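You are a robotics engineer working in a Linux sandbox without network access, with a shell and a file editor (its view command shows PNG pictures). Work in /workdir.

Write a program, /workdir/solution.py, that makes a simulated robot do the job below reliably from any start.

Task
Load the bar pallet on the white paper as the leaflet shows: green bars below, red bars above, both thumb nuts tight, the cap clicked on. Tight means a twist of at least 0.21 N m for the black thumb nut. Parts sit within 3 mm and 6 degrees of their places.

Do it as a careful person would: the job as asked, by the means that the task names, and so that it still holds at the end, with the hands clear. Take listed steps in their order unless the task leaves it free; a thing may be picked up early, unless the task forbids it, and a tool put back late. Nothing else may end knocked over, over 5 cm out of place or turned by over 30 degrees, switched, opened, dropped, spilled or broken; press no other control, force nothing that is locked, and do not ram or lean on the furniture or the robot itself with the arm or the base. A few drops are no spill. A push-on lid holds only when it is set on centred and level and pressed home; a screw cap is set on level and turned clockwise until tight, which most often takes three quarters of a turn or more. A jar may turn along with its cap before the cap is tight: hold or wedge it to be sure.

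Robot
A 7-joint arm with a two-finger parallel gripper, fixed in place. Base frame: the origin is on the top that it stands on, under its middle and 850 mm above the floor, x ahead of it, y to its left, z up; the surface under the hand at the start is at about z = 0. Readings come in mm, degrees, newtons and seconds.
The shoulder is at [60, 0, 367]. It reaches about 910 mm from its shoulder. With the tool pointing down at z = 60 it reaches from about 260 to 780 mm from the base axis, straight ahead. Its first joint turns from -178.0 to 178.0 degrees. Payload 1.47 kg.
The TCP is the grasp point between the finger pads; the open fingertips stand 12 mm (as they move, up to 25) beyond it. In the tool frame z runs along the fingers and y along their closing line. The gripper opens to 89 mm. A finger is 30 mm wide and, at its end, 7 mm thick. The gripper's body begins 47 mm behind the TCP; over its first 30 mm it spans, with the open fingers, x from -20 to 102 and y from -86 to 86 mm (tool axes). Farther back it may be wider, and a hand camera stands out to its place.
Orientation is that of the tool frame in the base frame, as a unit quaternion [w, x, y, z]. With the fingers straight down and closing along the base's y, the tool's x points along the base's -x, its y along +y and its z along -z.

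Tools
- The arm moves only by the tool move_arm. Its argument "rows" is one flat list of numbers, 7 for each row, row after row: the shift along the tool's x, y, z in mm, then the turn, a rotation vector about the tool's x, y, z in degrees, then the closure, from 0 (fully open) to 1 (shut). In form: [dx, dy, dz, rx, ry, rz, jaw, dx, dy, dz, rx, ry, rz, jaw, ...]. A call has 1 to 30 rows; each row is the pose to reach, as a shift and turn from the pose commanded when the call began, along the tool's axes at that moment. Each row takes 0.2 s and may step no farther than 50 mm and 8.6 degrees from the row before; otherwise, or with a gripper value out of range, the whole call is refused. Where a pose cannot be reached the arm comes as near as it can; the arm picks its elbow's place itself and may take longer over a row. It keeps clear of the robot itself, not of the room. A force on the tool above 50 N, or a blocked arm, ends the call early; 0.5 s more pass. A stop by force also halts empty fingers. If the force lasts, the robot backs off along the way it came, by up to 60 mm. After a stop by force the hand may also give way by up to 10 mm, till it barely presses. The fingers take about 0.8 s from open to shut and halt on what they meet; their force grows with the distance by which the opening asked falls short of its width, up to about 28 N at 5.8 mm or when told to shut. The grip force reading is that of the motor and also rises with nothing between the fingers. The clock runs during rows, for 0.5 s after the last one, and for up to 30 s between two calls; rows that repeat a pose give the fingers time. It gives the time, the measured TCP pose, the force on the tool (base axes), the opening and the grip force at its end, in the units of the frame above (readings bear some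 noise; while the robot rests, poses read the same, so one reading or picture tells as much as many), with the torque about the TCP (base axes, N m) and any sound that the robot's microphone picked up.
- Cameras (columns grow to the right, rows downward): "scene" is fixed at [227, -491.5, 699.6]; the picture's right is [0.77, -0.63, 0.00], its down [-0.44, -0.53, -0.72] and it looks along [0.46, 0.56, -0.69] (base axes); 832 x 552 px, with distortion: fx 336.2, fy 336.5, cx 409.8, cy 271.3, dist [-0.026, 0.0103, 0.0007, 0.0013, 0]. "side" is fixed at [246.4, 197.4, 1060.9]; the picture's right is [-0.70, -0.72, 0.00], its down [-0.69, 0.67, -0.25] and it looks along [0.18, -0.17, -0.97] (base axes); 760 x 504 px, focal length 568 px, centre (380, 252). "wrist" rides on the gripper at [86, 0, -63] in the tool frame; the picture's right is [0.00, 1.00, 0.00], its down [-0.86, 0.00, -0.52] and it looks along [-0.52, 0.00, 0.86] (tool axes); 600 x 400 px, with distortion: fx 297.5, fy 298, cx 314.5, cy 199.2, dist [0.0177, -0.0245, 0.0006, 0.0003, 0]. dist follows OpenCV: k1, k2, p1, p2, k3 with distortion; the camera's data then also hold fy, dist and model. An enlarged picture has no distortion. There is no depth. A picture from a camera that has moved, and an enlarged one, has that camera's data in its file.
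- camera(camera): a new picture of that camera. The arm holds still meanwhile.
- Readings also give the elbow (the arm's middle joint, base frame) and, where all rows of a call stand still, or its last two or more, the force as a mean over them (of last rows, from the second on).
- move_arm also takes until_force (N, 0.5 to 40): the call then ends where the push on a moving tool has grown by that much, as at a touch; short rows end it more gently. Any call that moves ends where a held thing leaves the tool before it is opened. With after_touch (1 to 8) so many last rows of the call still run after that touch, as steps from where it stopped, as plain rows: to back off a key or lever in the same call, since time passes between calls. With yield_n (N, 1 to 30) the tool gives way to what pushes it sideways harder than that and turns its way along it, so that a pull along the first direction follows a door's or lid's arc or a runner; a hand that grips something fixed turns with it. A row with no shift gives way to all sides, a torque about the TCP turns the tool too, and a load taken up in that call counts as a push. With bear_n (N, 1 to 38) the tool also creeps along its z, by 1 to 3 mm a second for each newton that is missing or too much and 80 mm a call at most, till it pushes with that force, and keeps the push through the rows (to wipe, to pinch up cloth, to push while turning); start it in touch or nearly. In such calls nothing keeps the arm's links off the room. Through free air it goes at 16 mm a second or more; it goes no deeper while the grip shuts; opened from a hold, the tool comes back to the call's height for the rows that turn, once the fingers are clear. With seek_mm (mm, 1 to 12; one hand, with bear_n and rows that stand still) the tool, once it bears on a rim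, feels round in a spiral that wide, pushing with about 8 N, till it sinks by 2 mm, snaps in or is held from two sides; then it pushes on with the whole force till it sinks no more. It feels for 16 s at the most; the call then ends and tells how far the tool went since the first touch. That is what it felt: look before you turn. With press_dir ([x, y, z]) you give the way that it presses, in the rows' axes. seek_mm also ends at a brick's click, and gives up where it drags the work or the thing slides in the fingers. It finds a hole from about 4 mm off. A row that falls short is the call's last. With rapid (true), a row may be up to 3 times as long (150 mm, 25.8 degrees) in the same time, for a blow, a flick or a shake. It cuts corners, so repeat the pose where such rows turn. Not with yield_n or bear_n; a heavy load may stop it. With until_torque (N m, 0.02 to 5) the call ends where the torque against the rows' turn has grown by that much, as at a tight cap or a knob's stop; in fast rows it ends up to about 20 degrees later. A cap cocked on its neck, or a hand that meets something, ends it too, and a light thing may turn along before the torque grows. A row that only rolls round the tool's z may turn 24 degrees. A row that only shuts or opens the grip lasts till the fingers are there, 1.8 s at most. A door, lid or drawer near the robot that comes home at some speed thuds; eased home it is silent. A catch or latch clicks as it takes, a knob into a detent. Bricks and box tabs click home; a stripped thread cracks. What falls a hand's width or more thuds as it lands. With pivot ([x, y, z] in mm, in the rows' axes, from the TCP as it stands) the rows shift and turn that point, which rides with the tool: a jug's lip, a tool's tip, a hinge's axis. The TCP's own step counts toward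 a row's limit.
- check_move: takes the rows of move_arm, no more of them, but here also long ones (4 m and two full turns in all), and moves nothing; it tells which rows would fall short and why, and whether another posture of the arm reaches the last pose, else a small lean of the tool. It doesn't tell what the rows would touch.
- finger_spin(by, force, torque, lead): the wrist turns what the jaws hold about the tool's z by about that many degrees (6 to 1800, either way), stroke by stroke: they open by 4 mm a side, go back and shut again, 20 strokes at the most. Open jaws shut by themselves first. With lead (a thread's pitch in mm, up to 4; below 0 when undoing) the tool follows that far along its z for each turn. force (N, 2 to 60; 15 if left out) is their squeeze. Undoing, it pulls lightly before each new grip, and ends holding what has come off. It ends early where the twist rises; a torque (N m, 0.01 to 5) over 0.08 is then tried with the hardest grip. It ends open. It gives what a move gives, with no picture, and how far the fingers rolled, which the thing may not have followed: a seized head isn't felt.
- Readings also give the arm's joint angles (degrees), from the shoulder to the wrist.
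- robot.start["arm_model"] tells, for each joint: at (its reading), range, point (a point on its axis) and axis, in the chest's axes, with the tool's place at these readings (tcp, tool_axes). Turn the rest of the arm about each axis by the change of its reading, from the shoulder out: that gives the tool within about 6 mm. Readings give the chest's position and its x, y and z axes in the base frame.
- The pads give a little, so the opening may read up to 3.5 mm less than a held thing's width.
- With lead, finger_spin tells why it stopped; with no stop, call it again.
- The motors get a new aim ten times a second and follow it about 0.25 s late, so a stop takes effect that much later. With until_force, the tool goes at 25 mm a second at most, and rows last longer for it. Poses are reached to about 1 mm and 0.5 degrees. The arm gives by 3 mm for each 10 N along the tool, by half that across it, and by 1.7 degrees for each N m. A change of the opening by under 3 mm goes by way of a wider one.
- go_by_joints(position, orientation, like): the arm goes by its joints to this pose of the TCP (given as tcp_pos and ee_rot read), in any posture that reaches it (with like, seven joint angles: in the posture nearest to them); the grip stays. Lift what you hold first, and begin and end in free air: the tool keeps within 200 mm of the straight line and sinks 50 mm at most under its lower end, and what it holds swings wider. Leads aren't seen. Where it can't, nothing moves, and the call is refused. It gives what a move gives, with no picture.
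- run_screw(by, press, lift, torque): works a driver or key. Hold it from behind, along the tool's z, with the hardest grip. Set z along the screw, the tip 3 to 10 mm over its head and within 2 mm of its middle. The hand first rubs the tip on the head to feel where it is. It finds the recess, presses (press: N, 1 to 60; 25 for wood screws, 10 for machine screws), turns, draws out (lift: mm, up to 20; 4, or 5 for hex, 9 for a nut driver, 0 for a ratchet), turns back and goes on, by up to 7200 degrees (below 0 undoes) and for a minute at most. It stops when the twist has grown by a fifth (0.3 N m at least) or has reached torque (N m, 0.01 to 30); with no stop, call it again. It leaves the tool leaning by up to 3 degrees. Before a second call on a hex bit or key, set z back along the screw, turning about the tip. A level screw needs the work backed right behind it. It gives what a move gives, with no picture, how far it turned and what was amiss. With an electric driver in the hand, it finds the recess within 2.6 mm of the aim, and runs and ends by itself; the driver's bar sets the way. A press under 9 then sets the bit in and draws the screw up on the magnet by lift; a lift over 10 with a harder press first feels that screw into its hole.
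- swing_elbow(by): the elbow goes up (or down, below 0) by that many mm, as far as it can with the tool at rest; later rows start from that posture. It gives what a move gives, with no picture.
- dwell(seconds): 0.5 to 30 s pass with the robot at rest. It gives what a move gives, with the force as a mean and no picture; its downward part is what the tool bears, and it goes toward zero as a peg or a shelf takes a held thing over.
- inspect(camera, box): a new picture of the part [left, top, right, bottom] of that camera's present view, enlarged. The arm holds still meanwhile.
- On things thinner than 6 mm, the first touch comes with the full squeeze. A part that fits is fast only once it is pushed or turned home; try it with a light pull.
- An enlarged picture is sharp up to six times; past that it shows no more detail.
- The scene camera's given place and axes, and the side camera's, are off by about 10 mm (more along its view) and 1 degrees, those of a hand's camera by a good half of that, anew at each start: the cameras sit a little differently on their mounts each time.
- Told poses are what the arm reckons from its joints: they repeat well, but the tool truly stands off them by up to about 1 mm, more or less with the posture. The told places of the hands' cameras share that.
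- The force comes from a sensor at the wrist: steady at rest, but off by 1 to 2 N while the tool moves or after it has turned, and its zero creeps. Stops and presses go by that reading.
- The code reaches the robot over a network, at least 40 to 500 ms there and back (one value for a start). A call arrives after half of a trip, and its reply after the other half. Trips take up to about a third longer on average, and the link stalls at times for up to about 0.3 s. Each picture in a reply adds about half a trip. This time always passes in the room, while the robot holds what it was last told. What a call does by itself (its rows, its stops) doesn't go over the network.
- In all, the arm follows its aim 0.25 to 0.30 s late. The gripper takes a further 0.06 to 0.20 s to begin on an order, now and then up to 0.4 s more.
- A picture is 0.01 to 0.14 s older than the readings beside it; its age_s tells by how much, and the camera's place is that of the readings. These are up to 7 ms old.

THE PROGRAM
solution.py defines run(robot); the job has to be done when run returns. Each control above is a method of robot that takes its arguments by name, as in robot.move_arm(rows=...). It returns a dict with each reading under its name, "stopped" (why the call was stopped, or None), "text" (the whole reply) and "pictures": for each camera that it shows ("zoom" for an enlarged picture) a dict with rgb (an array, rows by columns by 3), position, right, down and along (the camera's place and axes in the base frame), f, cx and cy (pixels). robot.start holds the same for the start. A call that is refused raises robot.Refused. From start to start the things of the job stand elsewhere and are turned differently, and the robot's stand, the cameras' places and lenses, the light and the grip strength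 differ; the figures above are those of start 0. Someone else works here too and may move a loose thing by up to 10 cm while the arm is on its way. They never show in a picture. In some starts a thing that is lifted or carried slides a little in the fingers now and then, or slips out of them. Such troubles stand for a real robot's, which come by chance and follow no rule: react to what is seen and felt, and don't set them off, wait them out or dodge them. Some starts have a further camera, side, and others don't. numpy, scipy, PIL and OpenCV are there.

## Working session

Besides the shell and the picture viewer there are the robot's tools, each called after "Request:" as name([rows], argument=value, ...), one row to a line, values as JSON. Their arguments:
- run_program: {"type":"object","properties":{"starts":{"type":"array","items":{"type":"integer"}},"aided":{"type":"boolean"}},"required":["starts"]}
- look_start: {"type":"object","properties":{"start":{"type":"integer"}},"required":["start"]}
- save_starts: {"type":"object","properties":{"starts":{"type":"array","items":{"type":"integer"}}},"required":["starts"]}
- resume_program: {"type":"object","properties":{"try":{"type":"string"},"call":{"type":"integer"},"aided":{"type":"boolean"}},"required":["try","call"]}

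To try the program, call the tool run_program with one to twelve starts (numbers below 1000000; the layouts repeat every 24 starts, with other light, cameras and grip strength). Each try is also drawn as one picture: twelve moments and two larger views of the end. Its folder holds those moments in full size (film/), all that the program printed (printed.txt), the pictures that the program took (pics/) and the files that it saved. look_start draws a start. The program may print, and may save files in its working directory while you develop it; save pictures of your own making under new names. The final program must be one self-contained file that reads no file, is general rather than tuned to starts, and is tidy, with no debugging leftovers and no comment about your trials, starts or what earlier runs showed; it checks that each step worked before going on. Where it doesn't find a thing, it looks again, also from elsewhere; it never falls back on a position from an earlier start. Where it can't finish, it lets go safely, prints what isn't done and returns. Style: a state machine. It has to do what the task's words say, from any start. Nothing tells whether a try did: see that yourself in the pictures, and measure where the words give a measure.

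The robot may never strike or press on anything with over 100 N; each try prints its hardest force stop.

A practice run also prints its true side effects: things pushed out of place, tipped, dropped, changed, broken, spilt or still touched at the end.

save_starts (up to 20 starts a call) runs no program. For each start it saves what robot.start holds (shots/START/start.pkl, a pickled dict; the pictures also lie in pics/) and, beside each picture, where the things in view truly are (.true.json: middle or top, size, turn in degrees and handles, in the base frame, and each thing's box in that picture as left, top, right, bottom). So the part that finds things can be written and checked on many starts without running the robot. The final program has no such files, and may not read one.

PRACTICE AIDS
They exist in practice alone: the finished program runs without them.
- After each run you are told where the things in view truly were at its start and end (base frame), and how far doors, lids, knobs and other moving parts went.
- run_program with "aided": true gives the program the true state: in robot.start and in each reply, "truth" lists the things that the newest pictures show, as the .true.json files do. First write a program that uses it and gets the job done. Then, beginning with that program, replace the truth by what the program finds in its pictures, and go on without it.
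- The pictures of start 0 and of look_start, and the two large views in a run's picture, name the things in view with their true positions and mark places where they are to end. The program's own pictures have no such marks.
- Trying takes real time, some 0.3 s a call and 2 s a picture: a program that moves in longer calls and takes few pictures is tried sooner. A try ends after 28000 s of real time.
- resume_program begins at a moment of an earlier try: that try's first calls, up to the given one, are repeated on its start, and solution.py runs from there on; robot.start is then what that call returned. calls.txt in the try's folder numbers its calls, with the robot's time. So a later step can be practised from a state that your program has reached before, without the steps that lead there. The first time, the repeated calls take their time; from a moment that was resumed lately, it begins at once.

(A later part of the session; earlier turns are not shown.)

```bash
cd /workdir && cat src/00_head.py src/10_geometry.py src/20_parts.py
```

```text
import collections
import enum
import functools
import itertools

import cv2
import numpy as np
from scipy.spatial.transform import Rotation

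# ---------------------------------------------------------------- geometry

UP = np.array([0.0, 0.0, 1.0])


def unit(v):
    return v / np.maximum(np.linalg.norm(v, axis=-1, keepdims=True), 1e-9)


def turn(degrees):
    """Rotation matrix of a rotation vector in degrees."""
    return cv2.Rodrigues(np.radians(np.asarray(degrees, float)))[0]


def turn_of(rotation):
    return Rotation.from_matrix(rotation[:3, :3]).as_rotvec(degrees=True)


def frame(position=(0, 0, 0), rotation=None):
    pose = np.eye(4)
    pose[:3, 3] = position
    if rotation is not None:
        pose[:3, :3] = rotation
    return pose


def flat(x, y, z, yaw):
    """Pose of a thing that lies level."""
    return frame((x, y, z), turn((0, 0, yaw)))


def hand_down(position, yaw):
    """Tool pose with the fingers down and the camera side towards `yaw`."""
    return frame(position, turn((0, 0, yaw)) @ np.diag([1.0, -1.0, -1.0]))


def inverse(pose):
    return frame(-pose[:3, :3].T @ pose[:3, 3], pose[:3, :3].T)


def carry(pose, points):
    return np.asarray(points, float) @ pose[:3, :3].T + pose[:3, 3]


def shifted(pose, shift):
    return frame(pose[:3, 3] + shift, pose[:3, :3])


def yaw_of(pose):
    return np.degrees(np.arctan2(pose[1, 0], pose[0, 0]))


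def tilt_of(pose):
    return np.degrees(np.arccos(np.clip(pose[2, 2], -1, 1)))


def wrap(degrees):
    return (degrees + 180) % 360 - 180


def gap(a, b):
    """Distance seen from above between two points or poses."""
    a, b = (np.asarray(v)[:2, 3] if np.shape(v) == (4, 4) else np.asarray(v)[:2] for v in (a, b))
    return float(np.linalg.norm(a - b))


def alike(a, b, millimetres, degrees):
    change = inverse(a) @ b
    return np.linalg.norm(change[:3, 3]) < millimetres and np.linalg.norm(turn_of(change)) < degrees


def heading(yaw):
    return np.array([np.cos(np.radians(yaw)), np.sin(np.radians(yaw)), 0.0])


def block(low, high, bevel=0.0):
    """Corners of a box with bevelled edges."""
    middle, half = (np.add(low, high) / 2, np.subtract(high, low) / 2)
    signs = np.array(list(itertools.product((-1, 1), repeat=3)))
    if not bevel:
        return middle + signs * half
    return np.vstack([middle + signs * (half - bevel * (1 - axis)) for axis in np.eye(3)])


def drum(x, y, levels, sides=24):
    """Corners of an upright solid of revolution; levels are (radius, height)."""
    angle = np.arange(sides) * 2 * np.pi / sides
    return np.vstack([np.c_[x + r * np.cos(angle), y + r * np.sin(angle), np.full(sides, z)]
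                      for r, z in levels])

# ---------------------------------------------------------------- the parts and the hand

# Every part has its origin in its middle and its holes along z. A bar's x points to its hole.
# The pallet's origin is under its middle; pins 0, 2 and 4 stand on its +y side.
PINS = [(41.0 * (k - 2), 14.0 * (-1) ** k, top) for k, top in enumerate((92.0, 78.0, 88.0, 78.0, 92.0))]
BAR_HOLE = 14.0
PALLET_TOP = 12.0
HALF = {"green": (52.5, 12.5, 12.5), "red": (52.5, 12.5, 12.5), "divider": (110.0, 25.0, 4.0),
        "strap": (110.0, 25.0, 4.0), "nut": (15.7, 15.7, 8.0), "cap": (10.0, 10.0, 9.0),
        "pallet": (113.0, 65.0, 6.0)}
TIPPED = frame((0, 0, 61), turn((-123, 0, 0)))  # how the pallet lies when it has fallen on to its pins
BARS, PLATES, ROUND = ("green", "red"), ("divider", "strap"), ("nut", "cap")
# The leaflet's steps: part, height of its underside on the pallet, pins.
LEAFLET = [("green", 12.0, (0, 1, 2, 3, 4)), ("divider", 37.0, (2,)), ("red", 45.0, (0, 1, 2, 3, 4)),
           ("strap", 70.0, (2,)), ("nut", 78.0, (0, 4)), ("cap", 78.0, (2,))]


class Shape:
    """A part as the camera sees it: convex solids, round rims and the creases between faces."""

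    def __init__(self, solids, rims=(), creases=(), corners=None):
        self.solids = solids    # (corners, the cue that is stronger inside the outline)
        self.rims = rims        # (middle, outward normal, radius, cue)
        self.creases = creases  # (both ends, the normals of both faces)
        self.corners = solids[0][0] if corners is None else corners


def box_creases(half):
    faces = np.vstack([np.eye(3), -np.eye(3)])
    return [(half * (a + b + np.outer((1, -1), np.cross(a, b))), np.array([a, b]))
            for a, b in itertools.combinations(faces, 2) if a @ b == 0]


def make_shape(kind):
    half = np.array(HALF[kind])
    if kind in BARS:
        normals = np.array([UP, -UP, (0, 1, 0), (0, -1, 0)])
        rims = [((BAR_HOLE, 0, 0) + 12.5 * n, n, 5.4, "hole") for n in normals]
        return Shape([(block(-half, half, 1.6), kind)], rims, box_creases(half - 1.0))
    if kind in PLATES:
        rims = [((x, y, 0) + 4 * n, n, 5.5, "hole") for x, y, _ in PINS for n in (UP, -UP)]
        return Shape([(block(-half, half), "yellow" if kind == "divider" else "any")], rims, box_creases(half))
    if kind == "nut":
        knob = drum(0, 0, [(15.7, -3), (15.7, 8)], 48)
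        rims = [(8 * UP, UP, 5.1, "any"), (8 * UP, UP, 15.7, "any"),
                (-8 * UP, -UP, 5.1, "hole"), (-8 * UP, -UP, 11.0, "any"), (-3 * UP, -UP, 15.7, "any")]
        return Shape([(knob, "dark")], rims, corners=np.vstack([knob, drum(0, 0, [(11, -8)])]))
    if kind == "cap":
        return Shape([(drum(0, 0, [(10, -9), (10, 7.4), (8.4, 9)]), "blue")], [(-9 * UP, -UP, 5.2, "hole")])
    pins = [(drum(x, y, [(5, top - 22), (5, top - 2.5), (3.6, top)], 16), "any") for x, y, top in PINS]
    return Shape([(block((-113, -65, 0), (113, 65, PALLET_TOP), 1.5), "dark")] + pins)


def skin(low, high, spacing):
    """Points on the faces of a box."""
    ticks = [np.linspace(a, b, int(np.ceil((b - a) / spacing)) + 1) for a, b in zip(low, high)]
    grid = np.stack(np.meshgrid(*ticks), -1).reshape(-1, 3)
    return grid[(np.isclose(grid, low) | np.isclose(grid, high)).any(1)]


def make_skin(kind):
    half = np.array(HALF[kind])
    if kind in ROUND:
        return drum(0, 0, [(r * half[0], z * half[2]) for r in (0.5, 1) for z in (-1, 0, 1)], 16)
    if kind == "pallet":
        pins = [drum(x, y, [(5, z) for z in np.arange(top, PALLET_TOP, -5)], 8) for x, y, top in PINS]
        return np.vstack(pins + [skin((-113, -65, 0), (113, 65, PALLET_TOP + 4), 8)])
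    return skin(-half, half, 6)


SHAPE = {kind: make_shape(kind) for kind in HALF}
SKIN = {kind: make_skin(kind) for kind in HALF}
# From close by a bar's bevels show as double lines and its ends gleam, so only its outline counts.
HELD_SHAPE = {**SHAPE, **dict.fromkeys(BARS, Shape([(SHAPE["red"].corners, "any")], SHAPE["red"].rims))}


def seat_on_pallet(kind, pin):
    """Where a part belongs, in the pallet's frame."""
    x, y, _ = PINS[pin]
    z = next(level for name, level, _ in LEAFLET if name == kind) + HALF[kind][2]
    if kind in BARS:
        return flat(x, 0, z, 90 * np.sign(y))
    return flat(0, 0, z, 0) if kind in PLATES else flat(x, y, z, 0)


def loaded_shape(seated):
    """The pallet and the parts on it as one shape."""
    solids, creases = list(SHAPE["pallet"].solids), []
    for kind, pin in seated:
        seat = seat_on_pallet(kind, pin)
        solids += [(carry(seat, corners), name) for corners, name in SHAPE[kind].solids]
        creases += [(carry(seat, ends), normals @ seat[:3, :3].T) for ends, normals in SHAPE[kind].creases]
    return Shape(solids, creases=creases)


class Part:
    """A part at a pose.

    `share` is how much of its outline lies on edges in the best view, `agreed` the mean of that over
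    the views, and `score` the count of outline points on an edge less a penalty for the others.
    """

    def __init__(self, kind, pose, shape=None):
        self.kind, self.pose, self.shape = kind, pose, shape or SHAPE[kind]
        self.share = self.agreed = self.score = 0.0
        self.views = []

    @property
    def middle(self):
        return self.pose[:3, 3]

    @property
    def corners(self):
        return carry(self.pose, SHAPE[self.kind].corners)

    @property
    def points(self):
        return carry(self.pose, SKIN[self.kind])


FULL_OPENING = 88.8
CAMERA_IN_TOOL = np.array([86.0, 0.0, -63.0])


def tip_reach(opening):
    """How far the fingertips stand beyond the TCP."""
    return np.sqrt(55.0 ** 2 - (opening / 2 - 9) ** 2) - 30.0


def finger_boxes(opening):
    """Both fingers with their links as (low, high) corners in the tool frame."""
    tip, inner = tip_reach(opening), opening / 2
    one = [((-15, inner, tip - 20), (15, inner + 7, tip)), ((-16, inner, tip - 38), (16, inner + 13, tip - 20)),
           ((-16, inner, tip - 50), (16, inner + 22, tip - 38)), ((-16, inner, tip - 70), (16, inner + 34, tip - 50))]
    return one + [((a[0], -b[1], a[2]), (b[0], -a[1], b[2])) for a, b in one]


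def hand_boxes(opening):
    wide = max(55.0, opening / 2 + 42)
    return np.array(finger_boxes(opening) + [
        ((-10, -wide, -100), (10, wide, -45)), ((-22, -55, -75), (22, 55, -47)),
        ((-32, -58, -110), (32, 58, -75)), ((-44, -58, -210), (44, 58, -110)),
        ((-68, -26, -145), (-30, 26, -82)), ((66, -17, -86), (104, 17, -46)), ((30, -8, -125), (80, 8, -70))], float)


def hand_clearance(tool, opening, points):
    """Least distance from the hand to the points; below zero where it would hit one."""
    local = carry(inverse(tool), points)
    local = local[(np.abs(local - (18, 0, -92)) < (125, 125, 158)).all(1)]
    if not len(local):
        return 40.0
    boxes = hand_boxes(opening)
    outside = np.maximum(boxes[:, 0, None] - local, local - boxes[:, 1, None])
    return float(min(40.0, (np.linalg.norm(np.maximum(outside, 0), axis=2) + np.minimum(outside.max(2), 0)).min()))


def hand_lowest(tool, opening):
    """Heights of the lowest point of the fingertips and of the rest of the hand."""
    heights = [carry(tool, block(*box))[:, 2].min() for box in hand_boxes(opening)]
    return min(heights[0], heights[4]), min(heights[1:4] + heights[5:])


# The robot's own plate and foot.
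PLATE = np.array([(-135, -132, 74), (141, 212, 101)])
STAND = [skin(*PLATE, 10), drum(60, 0, [(64, z) for z in range(105, 300, 10)], 36)]
```

```bash
cd /workdir && cat src/50_arm.py src/60_plan.py
```

```text
# ---------------------------------------------------------------- the arm

class Chain:
    """The arm's kinematics, from the model that the robot tells."""

    def __init__(self, start):
        model, chest = start["arm_model"], np.array(start["chest position"], float)
        self.zero = np.array(model["at"], float)
        self.limits = np.array(model["range"], float) + (4, -4)
        self.limits[3] = (26, 178)
        self.points = np.array(model["point"], float) + chest
        self.axes = unit(np.array(model["axis"], float))
        self.tool = frame(model["tcp"] + chest, Rotation.from_matrix(np.array(model["tool_axes"]).T).as_matrix())
        self.shoulder = self.points[0]

    def forward(self, joints):
        """Tool pose, and a point on each joint's axis with that axis."""
        rotation, shift, points, axes = np.eye(3), np.zeros(3), [], []
        for point, axis, angle in zip(self.points, self.axes, joints - self.zero):
            points.append(rotation @ point + shift)
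            axes.append(rotation @ axis)
            rotation = rotation @ turn(axis * angle)
            shift = points[-1] - rotation @ point
        return frame(shift, rotation) @ self.tool, np.array(points), np.array(axes)

    def solve(self, goal, like, weights=(0.05, 0.05, 1, 0.05, 0.3, 0.05, 0.02)):
        """Joint angles for a tool pose, in a posture near `like`; None if there are none."""
        joints = np.clip(like, *self.limits.T)
        for count in range(45):
            pose, points, axes = self.forward(joints)
            miss = np.r_[(goal[:3, 3] - pose[:3, 3]) / 300, np.radians(turn_of(goal[:3, :3] @ pose[:3, :3].T))]
            if count > 12 and np.linalg.norm(miss) < 3e-4:
                return joints
            slopes = np.vstack([np.cross(axes, pose[:3, 3] - points).T / 300, axes.T])
            pull = np.square(weights) * (3e-3 if count < 12 else 0.0)
            stiff = pull + (2e-3 if count < 12 else 2e-4)
            for _ in range(3):
                step = np.degrees(np.linalg.solve(slopes.T @ slopes + np.diag(stiff),
                                                  slopes.T @ miss + pull * np.radians(like - joints)))
                stuck = ((joints <= self.limits[:, 0]) & (step < -1e-3)) | ((joints >= self.limits[:, 1]) & (step > 1e-3))
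                if not stuck.any():
                    break
                stiff = stiff + 1e4 * stuck
            joints = np.clip(joints + step * min(1, 25 / max(np.abs(step).max(), 1e-9)), *self.limits.T)
        return None

    def radius(self, point):
        return gap(point, self.shoulder)

    def bearing(self, point):
        return np.degrees(np.arctan2(*(point - self.shoulder)[1::-1]))

    def within(self, point, near, far):
        """The nearest point in a ring round the base."""
        ring = self.shoulder + np.clip(self.radius(point), near, far) * heading(self.bearing(point))
        return np.array([ring[0], ring[1], point[2]])

    def posture(self, goal):
        """Joint angles for a tool pose with the elbow up and near the line to the hand, or None."""
        wrist = goal[:3, 3] - 270 * goal[:3, 2]
        radius = self.radius(wrist)
        lean, bend = (np.interp(radius, (200, 700), ends) for ends in ((5, 55), (155, 60)))
        for swing in (0, 25) if 190 < radius < 240 else (0,):
            like = np.array([self.bearing(wrist), lean, swing, bend, swing, 35, 0])
            like[6] = wrap(yaw_of(self.forward(like)[0]) - yaw_of(goal))
            joints = self.solve(goal, like)
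            if joints is not None:
                points = self.forward(joints)[1] - self.shoulder
                swung = abs(points[3] @ unit(np.cross(points[4], UP)))
                if swung < 150 and np.hypot(*points[4, :2]) > 138 and abs(joints[4]) < 80:
                    return joints
        return None

    def legs(self, start, end, depth=3):
        """Postures to pass through so that the tool keeps near the straight line, but off the base."""
        a, b = self.forward(start)[0], self.forward(end)[0]
        least = min(self.radius(a), self.radius(b), 330)

        def on_line(share):
            return self.within(a[:3, 3] + share * (b[:3, 3] - a[:3, 3]), least, np.inf)

        strays = False
        for share in (0.25, 0.5, 0.75):
            pose = self.forward(start + share * (end - start))[0]
            off = pose[:3, 3] - on_line(share)
            lean = np.linalg.norm(pose[:3, 2] - (a[:3, 2] + share * (b[:3, 2] - a[:3, 2])))
            strays |= np.linalg.norm(off) > 45 or off[2] < -10 or lean > 0.17
        if depth and strays:
            like = (start + end) / 2
            pose = self.forward(like)[0]
            level = turn(np.degrees(np.cross(pose[:3, 2], unit(a[:3, 2] + b[:3, 2])))) @ pose[:3, :3]
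            middle = self.solve(frame(on_line(0.5), level), like, np.ones(7))
            if middle is not None:
                return self.legs(start, middle, depth - 1) + self.legs(middle, end, depth - 1)
        return [end]


class Arm:
    """The robot's calls, in base-frame poses. `aim` is the pose that it was last told."""

    def __init__(self, robot):
        self.robot, self.reading = robot, robot.start
        self.chain = Chain(robot.start)
        self.aim = self.pose
        self.closure = 0.0
        self.mount = np.eye(4)
        self.heard = ""

    @property
    def pose(self):
        w, x, y, z = self.reading["ee_rot"]
        return frame(self.reading["tcp_pos"], Rotation.from_quat([x, y, z, w]).as_matrix())

    @property
    def joints(self):
        return np.array(self.reading["joint angles"], float)

    @property
    def opening(self):
        return self.reading["opening"]

    @property
    def force(self):
        return np.array(self.reading["force"], float)

    def call(self, name, **arguments):
        self.reading = getattr(self.robot, name)(**arguments)
        self.heard += " " + str(self.reading.get("heard", ""))
        return self.reading["stopped"]

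    def rows(self, goal, step=35.0, swing=7.0):
        change = inverse(self.aim) @ goal
        whole = np.r_[change[:3, 3], turn_of(change)]
        count = int(max(1, np.ceil(np.linalg.norm(whole[:3]) / step), np.ceil(np.linalg.norm(whole[3:]) / swing)))
        return [[*(whole * k / count), self.closure] for k in range(1, count + 1)]

    def move(self, goal, step=35.0, swing=7.0, **guard):
        """Move straight to a pose; returns whether the move ran to its end."""
        while True:
            rows = self.rows(goal, step, swing)
            begin, last = self.aim, np.array(rows[:30][-1])
            stopped = self.call("move_arm", rows=[float(v) for row in rows[:30] for v in row], **guard)
            self.aim = begin @ frame(last[:3], turn(last[3:6]))
            if stopped and "row's line" in stopped:
                way = self.aim[:3, 3] - begin[:3, 3]
                share = np.clip((self.pose[:3, 3] - begin[:3, 3]) @ way / max(way @ way, 1e-6), 0, 1)
                self.aim = begin @ frame(share * last[:3], turn(share * last[3:6]))
            elif stopped or np.linalg.norm(self.aim[:3, 3] - self.pose[:3, 3]) > 6:
                self.aim = self.pose
                return False
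            if stopped or len(rows) <= 30:
                return not stopped

    def shift(self, by, **how):
        return self.move(shifted(self.aim, by), **how)

    def unwind(self, angle):
        """Roll the hand till the last joint stands at an angle."""
        part = (angle - self.joints[6]) / 2
        for _ in range(2):
            self.move(self.aim @ flat(0, 0, 0, part), swing=20)

    def can_move(self, goal):
        reply = self.robot.check_move(rows=[float(v) for row in self.rows(goal, 45.0, 8.0)[:30] for v in row])
        return "fall short" not in reply["text"] or str(reply.get("would fall short")).startswith("no")

    def travel(self, goal, joints):
        """Go by the joints through free air; returns whether the arm got there."""
        legs = self.chain.legs(self.joints, joints)
        for leg in legs:
            pose = goal if leg is legs[-1] else self.chain.forward(leg)[0]
            x, y, z, w = Rotation.from_matrix(pose[:3, :3]).as_quat()
            try:
                stopped = self.call("go_by_joints", position=pose[:3, 3].tolist(), orientation=[w, x, y, z],
                                    like=leg.tolist())
            except self.robot.Refused:
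                if leg is legs[-1]:
                    return False
                continue
            self.aim = self.pose if stopped else pose
            if stopped:
                return False
        return True

    def follow(self, poses):
        """Pass through poses, one row for each; returns whether the move ran to its end."""
        changes = [inverse(self.aim) @ pose for pose in poses]
        stopped = self.call("move_arm", rows=[float(v) for change in changes
                                              for v in (*change[:3, 3], *turn_of(change), self.closure)])
        arrived = not stopped and np.linalg.norm(poses[-1][:3, 3] - self.pose[:3, 3]) < 10
        self.aim = poses[-1] if arrived else self.pose
        return arrived

    def wiggle(self, first, last):
        """Press down lightly and feel round in a spiral between two radii, so that a hole finds its pin."""
        spiral = [radius * heading(45 * k) - depth * UP
                  for k, (radius, depth) in enumerate(np.linspace((first, 1.0), (last, 2.4), 28))]
        self.follow([shifted(self.aim, shift) for shift in spiral + [-2.4 * UP] * 2])

    def spin(self, degrees, torque, lead=0):
        """Turn what stands between the fingers clockwise; returns whether the twist rose to the torque."""
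        stopped = self.call("finger_spin", by=int(degrees), torque=torque,
                            **({"force": 9, "lead": lead} if lead else {}))
        self.aim = self.pose
        return "torque asked for" in (stopped or "")

    def set_opening(self, opening):
        """The opening that the fingers take during the next move."""
        self.closure = float(np.clip(1 - opening / FULL_OPENING, 0, 1))

    def grip(self, opening):
        self.set_opening(opening)
        self.call("move_arm", rows=[0, 0, 0, 0, 0, 0, self.closure])

    def look(self, box=None):
        """A picture of the hand camera, or an enlarged part of it."""
        if box is None:
            self.call("dwell", seconds=0.5)
            picture = self.robot.camera(camera="wrist")["pictures"]["wrist"]
        else:
            picture = self.robot.inspect(camera="wrist", box=[int(v) for v in box])["pictures"]["zoom"]
        return View(picture, self.mount, self.pose, self.opening)

    def zoom(self, view, point, size):
        """Enlarge so many millimetres round a point of the view just taken."""
        half = np.clip(size * view.scale(point) / 2, 34, view.height / 2) * np.array([view.width / view.height, 1])
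        middle = np.clip(view.project(point), half, (view.width, view.height) - half)
        return self.look(np.r_[middle - half, middle + half].round())

    def fixed_views(self):
        names = [name for name in self.robot.start["pictures"] if name != "wrist"]
        return [View(self.robot.camera(camera=name)["pictures"][name]) for name in names]

# ---------------------------------------------------------------- the work area and grasps

CRUISE = 165.0
# Per kind: width, opening to pick, opening to let go, and the height in the part at which the fingers aim.
GRIP = {"green": (25, 38, 32, 0.5), "red": (25, 38, 32, 0.5), "divider": (50, 64, 58, -3.5),
        "strap": (50, 64, 58, -3.5), "nut": (32, 45, 41, 2.5), "cap": (20, 33, 28, 3.0),
        "pallet": (12, 56, 60, 6.0)}
EDGE_DEPTH = 18.0  # how far the fingers reach over the pallet's edge
LANDING = 40.0  # the pallet's tilt when its lower edge touches down
REGRIP_COST = 7.0  # of putting a part down to grip it anew
WOUND = -80.0  # the last joint's angle from which a nut's strokes have room
PIN_RADII = (218, 197, 218, 197, 218)  # the least distance from the base's axis at which each pin can be loaded
BULK = np.array([(104, 0, -66), (-68, 0, -110), (0, 62, -70), (0, -62, -70), (44, 0, -260), (-44, 0, -260)])


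class Bench:
    """What is known of the work area."""

    def __init__(self, chain):
        self.chain = chain
        self.loose, self.pallet = [], None
        self.seated = []  # (kind, pin)
        self.area = chain.shoulder[None, :2].astype(np.float32)
        self.stations = []
        self.grounds = []
        self.berth = None  # where the pallet is to be put, if it isn't to be loaded where it is
        self.home = None  # the place on the paper for a pallet that had tipped over

    def widen(self, part):
        """Count the room above a part to the area in which the hand may work."""
        self.area = cv2.convexHull(np.vstack([self.area, part.corners[:, :2]]).astype(np.float32))[:, 0]

    def beyond(self, point):
        """How far a point lies outside the area."""
        return -cv2.pointPolygonTest(self.area, (float(point[0]), float(point[1])), True)

    def open_air(self, point):
        """The nearest place in which the hand, with all that it holds, can be turned freely."""
        a, b = self.stations[0], self.stations[-1]
        way = (b - a) * (1, 1, 0)
        spine = a + way * np.clip((point - a) @ way / max(way @ way, 1.0), 0, 1)
        aside = (point - spine) * (1, 1, 0)
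        point = point - aside + unit(aside) * min(np.linalg.norm(aside), 100)
        return self.chain.within(point, 290, 640)

    def seat(self, kind, pin):
        return self.pallet.pose @ seat_on_pallet(kind, pin)

    def stack(self):
        return [Part(kind, self.seat(kind, pin)) for kind, pin in self.seated]

    def cover(self):
        return [part.corners for part in self.stack()]

    def in_stack(self, part):
        """Whether a sighting is only that of something already seated."""
        if part.kind == "pallet":
            return False
        return any(kind == part.kind and gap(self.seat(kind, pin), part.pose) < (20 if kind in ROUND else 45)
                   and (kind in ROUND or abs(self.seat(kind, pin)[:3, 0] @ part.pose[:3, 0]) > 0.98)
                   for kind, pin in self.seated)

    def way_out(self, part):
        """The shift, away from the base, that brings a part out from under the robot's plate."""
        away = heading(self.chain.bearing(part.middle))
        for distance in range(0, 160, 10):
            points = (part.points + distance * away)[:, :2]
            if not ((points > PLATE[0, :2] - 10) & (points < PLATE[1, :2] + 10)).all(1).any():
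                break
        return distance * away

    def next_step(self):
        """The kind of part that the leaflet asks for next and the pins still free for it."""
        for kind, _, pins in LEAFLET:
            free = [pin for pin in pins if (kind, pin) not in self.seated]
            if free:
                return kind, free
        return None, []
< truncated lines 312-363 >
            cost += 0 if alike(hover, hand, 25, 12) else 0.4
            direct = square(kind, grasp) and self.berth is None
            cost += 0 if direct else REGRIP_COST
            if (cost >= best[0] or any(alike(tool, other, 12, 7) for other in barred)
                    or hand_lowest(tool, GRIP[kind][0])[1] < part.corners[:, 2].min() + 9):
                continue
            cost += self.risk([tool, hover], GRIP[kind][1], points)
            if cost < best[0] and direct:
                cost += min(self.placing(kind, inverse(grasp), pins, everything)[0], REGRIP_COST)
            if cost < best[0]:
                best = (cost, grasp)
        return best

    def tipped(self):
        return tilt_of(self.pallet.pose) > 30

    def leeway(self, middles, yaw):
        """By how much a pallet with its middle at these places is clear of the stand and within the hand's reach."""
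        pose, middles = flat(0, 0, 0, yaw), middles[..., None, :2]
        radii = np.linalg.norm(middles + carry(pose, PINS)[:, :2] - self.chain.shoulder[:2], axis=-1)
        bulk = [(x, y, 0) for x in np.linspace(-96, 96, 13) for y in (-53, 53)]
        if self.tipped():
            landing = hinged(self.edge_side(), LANDING) @ self.edge_side()
            bulk += [(x, y, 0) for x in (-113, 113) for y in range(-42, 43, 14)] + list(carry(landing, np.add(PINS, 8 * UP)))
        bulk = middles + carry(pose, bulk)[:, :2]
        outside = np.linalg.norm(np.maximum(np.maximum(PLATE[0, :2] - bulk, bulk - PLATE[1, :2]), 0), axis=-1)
        return np.min([(radii - PIN_RADII).min(-1), 690 - radii.max(-1), 4 * outside.min(-1) - 16], 0)

    def ground_costs(self, grid, doubt):
        """For a grid of points on the table: what it costs to cover each, and whether a loose part lies there."""
        room, sight, white = np.stack([ground.at(grid) for ground in self.grounds], 1)
        free, seen = room > 5, (sight > 9).any(0)
        white, count = (cv2.GaussianBlur(layer.sum(0, dtype=float), (0, 0), 6) for layer in (white * free, free))
        white = white / np.maximum(count, 1e-9)
        near = np.linalg.norm(grid - grid.mean((0, 1)), axis=2) < 150
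        grey = np.clip(np.percentile(white[near], 80) - white, 0, 0.3)
        cost, taken = ~free.any(0) * np.where(seen, 1 / 8, doubt) + grey / 300, np.zeros(grey.shape)
        for part in self.loose:
            cells = (part.corners - grid[0, 0])[:, :2] / (grid[0, 1, 0] - grid[0, 0, 0])
            hull = cv2.convexHull(cells.round().astype(np.int32))
            cv2.fillConvexPoly(taken, hull, 1)
            if part.kind not in ROUND and part.corners[:, 2].min() > 2.5:  # it lies on a tray or a board
                cv2.polylines(cost, [hull], True, 1 / 8, 7)
        return cost, taken

    def berths(self, near, farthest, at_once=False):
        """Poses in which the pallet can be loaded, best first: on free, white ground and near a pose.

        Unless it is to go there at once, loose parts may lie there and some of the ground may be hidden.
        """
        ticks = np.arange(-farthest - 160.0, farthest + 161, 4)
        grid = np.stack([*np.meshgrid(near[0, 3] + ticks, near[1, 3] + ticks), np.zeros((len(ticks),) * 2)], -1)
        doubt, clearing = (1 / 20, 99) if at_once else (1 / 3000, 0.8)
        layers, inner, core = self.ground_costs(grid, doubt), np.s_[40:-40, 40:-40], np.s_[farthest // 4:-farthest // 4]
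        away, options = np.linalg.norm((grid - near[:3, 3])[inner][..., :2], axis=2), []
        for change in range(-180, 180, 6):
            yaw = yaw_of(near) + change
            x, y, _ = np.moveaxis(carry(inverse(flat(*near[:2, 3], 0, yaw) @ self.edge_side()), grid[core, core]), 2, 0)
            footprint = (abs(x) < 119) & (abs(y) < 71) | (self.tipped() & (abs(x) < 21) & (abs(y + 70) < 30))
            cost, taken = (cv2.filter2D(layer, -1, footprint.astype(float))[inner] for layer in layers)
            cost += clearing * (taken > 0.5) + (away + 2 * abs(change)) / (120 if self.tipped() else 40)
            cost[away > farthest] = 99
            cost[cost < 18] += 99 * (self.leeway(grid[inner][cost < 18], yaw) < 8)
            best = (cost < 18) & (cost <= cv2.erode(cost, np.ones((7, 7))))
            options += [(value, flat(*middle, yaw)) for value, middle in zip(cost[best], grid[inner][best])]
        return [pose for _, pose in sorted(options, key=lambda option: option[0])]

    def lying_at(self, pose, margin):
        """The loose parts within a margin of the room that the pallet takes at a pose."""
        half = np.add(HALF["pallet"][:2], margin)
        return [part for part in self.loose if (np.abs(carry(inverse(pose), part.points)[:, :2]) < half).all(1).any()]

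    def raising(self):
        """Tool poses that take the tipped pallet by its upper edge, stand it on the lower one and lift it."""
        pose = self.pallet.pose @ self.edge_side()
        over, points = tilt_of(pose) - 90, self.obstacles()
        best = (np.inf, None)
        for lean, spin in itertools.product(np.linspace(over, 0, 5), (0, 180)):
            way = [shifted(hinged(pose, -over * share, PALLET_TOP), 8 * share * UP)
                   @ at_edge((lean - over) * (1 - share), GRIP["pallet"][0], spin) for share in np.linspace(0, 1, 11)]
            way.append(hand_down(self.chain.within(way[-1][:3, 3] * (1, 1, 0) + 225 * UP, 280, 600), yaw_of(way[-1])))
            cost = (over - lean) / 12 + self.risk([way[0] @ frame((0, 0, -70)), way[0]], GRIP["pallet"][1], points)
            cost += self.risk([way[5], way[-2], way[-1]], GRIP["pallet"][0], self.obstacles(self.pallet))
            if cost < best[0]:
                best = (cost, way)
        return best[1]

    def edge_side(self):
        """The turn of the pallet's frame that brings the tipped pallet's upper edge to its -y side."""
        return flat(0, 0, 0, 180 * (self.pallet.pose[2, 1] > 0.3))

    def can_lay(self, berth, spin, but=()):
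        """Whether the hand that holds the pallet by its edge has room to lay it on a berth."""
        base = berth @ self.edge_side()
        tool, way = hinged(base, LANDING) @ at_edge(0, GRIP["pallet"][0], spin), letting_down(base, spin)
        points = np.vstack(STAND + [part.points for part in self.loose if part not in but])
        return self.risk([over_landing(base, tool), tool, way[0], way[8], way[-1]], GRIP["pallet"][2], points) < 6

    def pin_grip(self, berth):
        """In the pallet's frame, a tool pose at the middle pin that has room both here and on a berth, or None."""
        x, y, _ = PINS[2]
        tips = max([55.0] + [part.corners[:, 2].max() - self.pallet.middle[2] + 3 for part in self.stack()])
        points = np.vstack(STAND + [part.points for part in self.loose])
        grips = [hand_down((x, y, tips + tip_reach(10)), yaw) for yaw in (0, 180)]
        costs = [self.risk([self.pallet.pose @ grip, berth @ grip], 36, points) for grip in grips]
        return grips[np.argmin(costs)] if min(costs) < np.inf else None

    def find_berth(self):
        """Where the pallet has to be put before it is loaded; None if it can stay."""
        pose = self.pallet.pose
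        if self.tipped():
            self.home = next((berth for berth in self.berths(pose, 160)
                              if any(self.can_lay(berth, spin, self.lying_at(berth, 14)) for spin in (0, 180))), None)
            return self.home
        if self.home is not None and gap(self.home, pose) > 45 and not self.seated:
            pose = self.home
        elif self.leeway(self.pallet.middle, yaw_of(pose)) > (-4 if self.seated else 2):
            return None
        return next((berth for berth in self.berths(pose, 120)[:20] if self.pin_grip(berth) is not None), None)

    def resting_places(self, kind, held, grounds):
        """Tool poses that put a held part down on free ground in easy reach, best first."""
        points, rest = self.obstacles(), put_down(kind, held)
        if self.berth is not None:
            points = np.vstack([points, carry(self.berth, skin((-135, -100, 0), (135, 100, 0), 10))])
        length, width, _ = HALF[kind]
        spine = np.outer(np.linspace(-1, 1, 9), (length - width, 0, 0))
        options = []
        for radius, bearing in itertools.product(range(270, 660, 20), range(-120, 121, 3)):
            spot = self.chain.shoulder + radius * heading(bearing)
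            out = max(self.beyond(spot), 0)
            for spin in range(0, 360, 45) if out < 70 else ():
                pose = flat(spot[0], spot[1], 0, bearing + spin)
                room = np.max([ground.at(carry(pose, spine))[0] for ground in grounds], 0).min() - width
                if room > 6 + out / 2:
                    options.append((max(35 - room, 0) / 6 + abs(radius - 430) / 80 + out / 25, pose))
        places = []
        for cost, pose in sorted(options, key=lambda option: option[0])[:600]:
            nearest = (np.abs(carry(inverse(pose), points))[:, :2] - (length, width)).max(1).min()
            if nearest > 16 and len(places) < 40:
                cost += self.risk([pose @ rest, backed_off(pose @ rest)], GRIP[kind][1], points)
                places += [(cost, pose @ rest)] * bool(cost < np.inf)
        return [tool for _, tool in sorted(places, key=lambda place: place[0])]


def put_down(kind, held):
    """The tool pose that rests a held part on the origin, as nearly upright as the hand can lean."""
    axis, opening = held[:3, 2], GRIP[kind][1]
    for lean in np.arange(min(180 - tilt_of(held), 50), -4, -4):
        tool = hand_down((0, 0, 0), 0) @ frame(rotation=turn(lean * unit(np.cross(axis, -UP))))
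        part = Part(kind, tool @ held)
        tips, body = hand_lowest(tool, opening)
        lowest = min(part.corners[:, 2].min(), tips)
        if body > lowest + 9:
            break
    return inverse(flat(*part.middle[:2], lowest, 0 if kind in ROUND else yaw_of(part.pose))) @ tool


def hinged(pose, tilt, level=0.0):
    """The pallet turned about the long edge on its +y side, at a level above its underside."""
    return pose @ frame((0, 65, level), turn((-tilt, 0, 0))) @ frame((0, -65, -level))


def at_edge(steeper, opening, spin):
    """In the pallet's frame, the tool that bears its -y edge with the fingers so much steeper than the pallet."""
    aside = opening / 2 + 0.2 * min(steeper, 0)
    return frame((0, -65, 0), turn((-90 - steeper, 0, 0))) @ flat(0, -aside, EDGE_DEPTH - tip_reach(opening), spin)


def over_landing(base, pose):
    return shifted(pose, 55 * UP - 10 * base[:3, 1])


def letting_down(base, spin):
    """Tool poses in which the lower of the open fingers lets the pallet's edge down, then slides out under it."""
    last_lean, opening = 30.0, GRIP["pallet"][2]
    last_height = 3 + EDGE_DEPTH * np.cos(np.radians(last_lean)) + 7 * np.sin(np.radians(last_lean))
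    ends = (LANDING - np.degrees((opening - PALLET_TOP) / 260), 90 - LANDING), (np.degrees(last_height / 130), last_lean)
    way = [hinged(base, tilt) @ at_edge(90 - tilt - lean, opening, spin) for tilt, lean in np.linspace(*ends, 9)]
    return way + [shifted(way[-1], -distance * base[:3, 1]) for distance in range(2, 26, 2)]


def along(tools, spacing=14):
    """Poses on the straight ways between tool poses."""
    poses = [tools[0]]
    for a, b in zip(tools, tools[1:]):
        count = int(np.linalg.norm(b[:3, 3] - a[:3, 3]) / spacing) + 1
        poses += [shifted(a, (b[:3, 3] - a[:3, 3]) * k / count) for k in range(1, count + 1)]
    return poses


def backed_off(tool):
    """A tool pose drawn back along the fingers up to the cruising height."""
    return tool @ frame((0, 0, min((CRUISE - tool[2, 3]) / tool[2, 2], -60)))


def hover_over(tool, kind, held):
    """A tool pose raised till the held part is clear above the pins."""
    lowest = Part(kind, tool @ held).corners[:, 2].min()
    return shifted(tool, UP * (PINS[0][2] + (30 if kind in ROUND else 16) - lowest))


def square(kind, grasp):
    """Whether a part held like this can be put on a pin without a new grip.

    A bar that is held far from its hole jams on the pin.
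    """
    lean, pads = 180 - tilt_of(grasp), carry(grasp, (0, 0, 19))
    if kind in BARS and abs(pads[0] - BAR_HOLE) > 28:
        return False
    return abs(grasp[2, 1]) < 0.07 and lean < (3.5 if kind in ROUND else 32)


@functools.lru_cache(maxsize=None)
def ways_to_grip(kind):
    """Tool poses in the part's frame, and what each costs wherever the part lies."""
    width, opening, _, tip = GRIP[kind]
    if kind in BARS:
        options = itertools.product((0, 180), (0, 8, -8, 16, -16, 24, -24, 34, -34), (0, 10, -10, 18, -18),
                                    (14, 24, 4, 34, -6, -22, -36))
    elif kind in PLATES:
        options = itertools.product((0, 180), (0, 7, -7, 14, -14, 21, -21, 28, -28), (0,), range(-40, 41, 10))
    else:
        options = itertools.product(range(0, 360, 15), range(-180, 180, 10), (0,), (0,))
    poses, costs = [], []
    for spin, pitch, roll, offset in options:
        rotation = hand_down((0, 0, 0), spin)[:3, :3] @ turn((0, pitch, 0)) @ turn((roll, 0, 0))
        sag = 15 * abs(rotation[2, 0]) + (opening / 2 + 7) * abs(rotation[2, 1])
        height = tip if kind in ROUND else max(tip, sag - (8 if kind in BARS else 5))
        poses.append(frame((offset, 0, height), rotation) @ frame((0, 0, -tip_reach(width))))
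        costs.append(abs(pitch) / (6 if kind in ROUND else 16) + abs(roll) / 3
                     + abs(offset - (BAR_HOLE if kind in BARS else 0)) / 14)
    return np.array(poses), np.array(costs)


def grasps(part):
    """(cost, tool pose in the part's frame), cheapest first, with the fingertips above what the part lies on."""
    width, opening, _, tip = GRIP[part.kind]
    poses, costs = ways_to_grip(part.kind)
    level = np.degrees(np.arctan2(part.pose[2, 1], part.pose[2, 0])) if part.kind in ROUND else 0
    tools = part.pose @ flat(0, 0, 0, level) @ poses
    slope, roll, down = np.abs(tools[:, 2, 0]), np.abs(tools[:, 2, 1]), np.clip(-tools[:, 2, 2], 1e-3, 1)
    room = tools[:, 2] @ (0, 0, tip_reach(width), 1) - (opening / 2 + 7) * roll - part.corners[:, 2].min()
    lean = np.degrees(np.arccos(down))
    if part.kind in ROUND:
        # A leaning finger takes the part with its lower corner.
        aside = np.clip(15 - (room - 1.5 - 4 * down) / np.maximum(slope, 1e-3), 0, 10)
        depth = np.minimum(4, (room - 1.5 - (15 - aside) * slope) / down)
        tools[:, :3, 3] += (aside * np.sign(tools[:, 2, 0]))[:, None] * tools[:, :3, 0] + depth[:, None] * tools[:, :3, 2]
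        costs, fits = costs + (lean / 42) ** 2 + aside / 12 + (4 - depth) / 4, (lean < 56) & (depth > 0.3)
    else:
        short = np.maximum(15 * slope - room + (-1.5 if part.kind in PLATES else 1), 0)
        tools[:, 2, 3] += short
        costs, fits = costs + lean / 16 + short, (lean < 48) & (short < 5)
    costs = costs + 8 * roll
    return [(costs[k], inverse(part.pose) @ tools[k]) for k in np.argsort(costs) if fits[k]]
```

```bash
cd /workdir && sed -n 72,135p src/60_plan.py
```

```text
    def next_step(self):
        """The kind of part that the leaflet asks for next and the pins still free for it."""
        for kind, _, pins in LEAFLET:
            free = [pin for pin in pins if (kind, pin) not in self.seated]
            if free:
                return kind, free
        return None, []

    def obstacles(self, but=None):
        parts = [part for part in [self.pallet] + self.loose + self.stack() if part and part is not but]
        return np.vstack(STAND + [part.points for part in parts])

    def risk(self, tools, opening, points):
        """A cost for passing through tool poses; infinite where the hand doesn't fit or reach."""
        out = max(self.beyond(point) for tool in tools for point in carry(tool, BULK))
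        room = min(hand_clearance(pose, opening, points) for pose in along(tools)) if out < 100 else 0
        cost = max(out - 45, 0) / 12 + max(5 - room, 0) / 2
        for tool in tools:
            joints = self.chain.posture(tool) if room > 1.2 else None
            if joints is None:
                return np.inf
            strain = (joints[3] - 172, abs(joints[4]) - 12, 6 - joints[5], abs(joints[6]) - 158)
            cost += np.maximum(strain, 0) @ (1 / 8, 1 / 25, 1 / 10, 1 / 10)
        return cost

    def beside(self, tool):
        """A pose next to one over the pallet, from which the camera sees the pins past a held plate."""
        sides = [shifted(tool, side * self.pallet.pose[:3, 1] + 10 * UP) for side in (70, -70)]
        return min(sides, key=lambda side: (self.chain.posture(side) is None, gap(side, self.open_air(side[:3, 3]))))

    def placing(self, kind, held, pins, points, enough=0.3):
        """The cheapest (cost, pin, tool pose) that sets a held part on the pallet."""
        if kind in PLATES:
            points = points[points[:, 2] > self.seat(kind, pins[0])[2, 3] - 2]
        options = []
        for pin in pins:
            for spin in range(0, 360, 30) if kind in ROUND else (0,):
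                tool = self.seat(kind, pin) @ flat(0, 0, 0, spin) @ inverse(held)
                wrung = abs(wrap(self.chain.bearing(tool[:3, 3]) - yaw_of(tool)) - (WOUND if kind == "nut" else 0))
                options.append((max(wrung - 150, 0) / 10 + wrung / (120 if kind in ROUND else 900), pin, tool))
        best = (np.inf, None, None)
        for cost, pin, tool in sorted(options, key=lambda option: option[0]):
            if cost + enough >= best[0]:
                break
            cost += self.risk([tool, hover_over(tool, kind, held)], GRIP[kind][2], points)
            if cost < best[0]:
                best = (cost, pin, tool)
        return best

    def plan(self, part, hand, barred, beat=np.inf):
        """The cheapest (cost, grasp) for a part. One that can't go straight on to a pin costs more."""
        kind, pins = part.kind, self.next_step()[1]
        points, everything = self.obstacles(part), self.obstacles()
        best = (beat, None)
        for cost, grasp in grasps(part):
            if cost + 0.2 >= best[0]:
                break
            tool = part.pose @ grasp
            hover = backed_off(tool)
            cost += 0 if alike(hover, hand, 25, 12) else 0.4
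            direct = square(kind, grasp) and self.berth is None
            cost += 0 if direct else REGRIP_COST
            if (cost >= best[0] or any(alike(tool, other, 12, 7) for other in barred)
                    or hand_lowest(tool, GRIP[kind][0])[1] < part.corners[:, 2].min() + 9):
```

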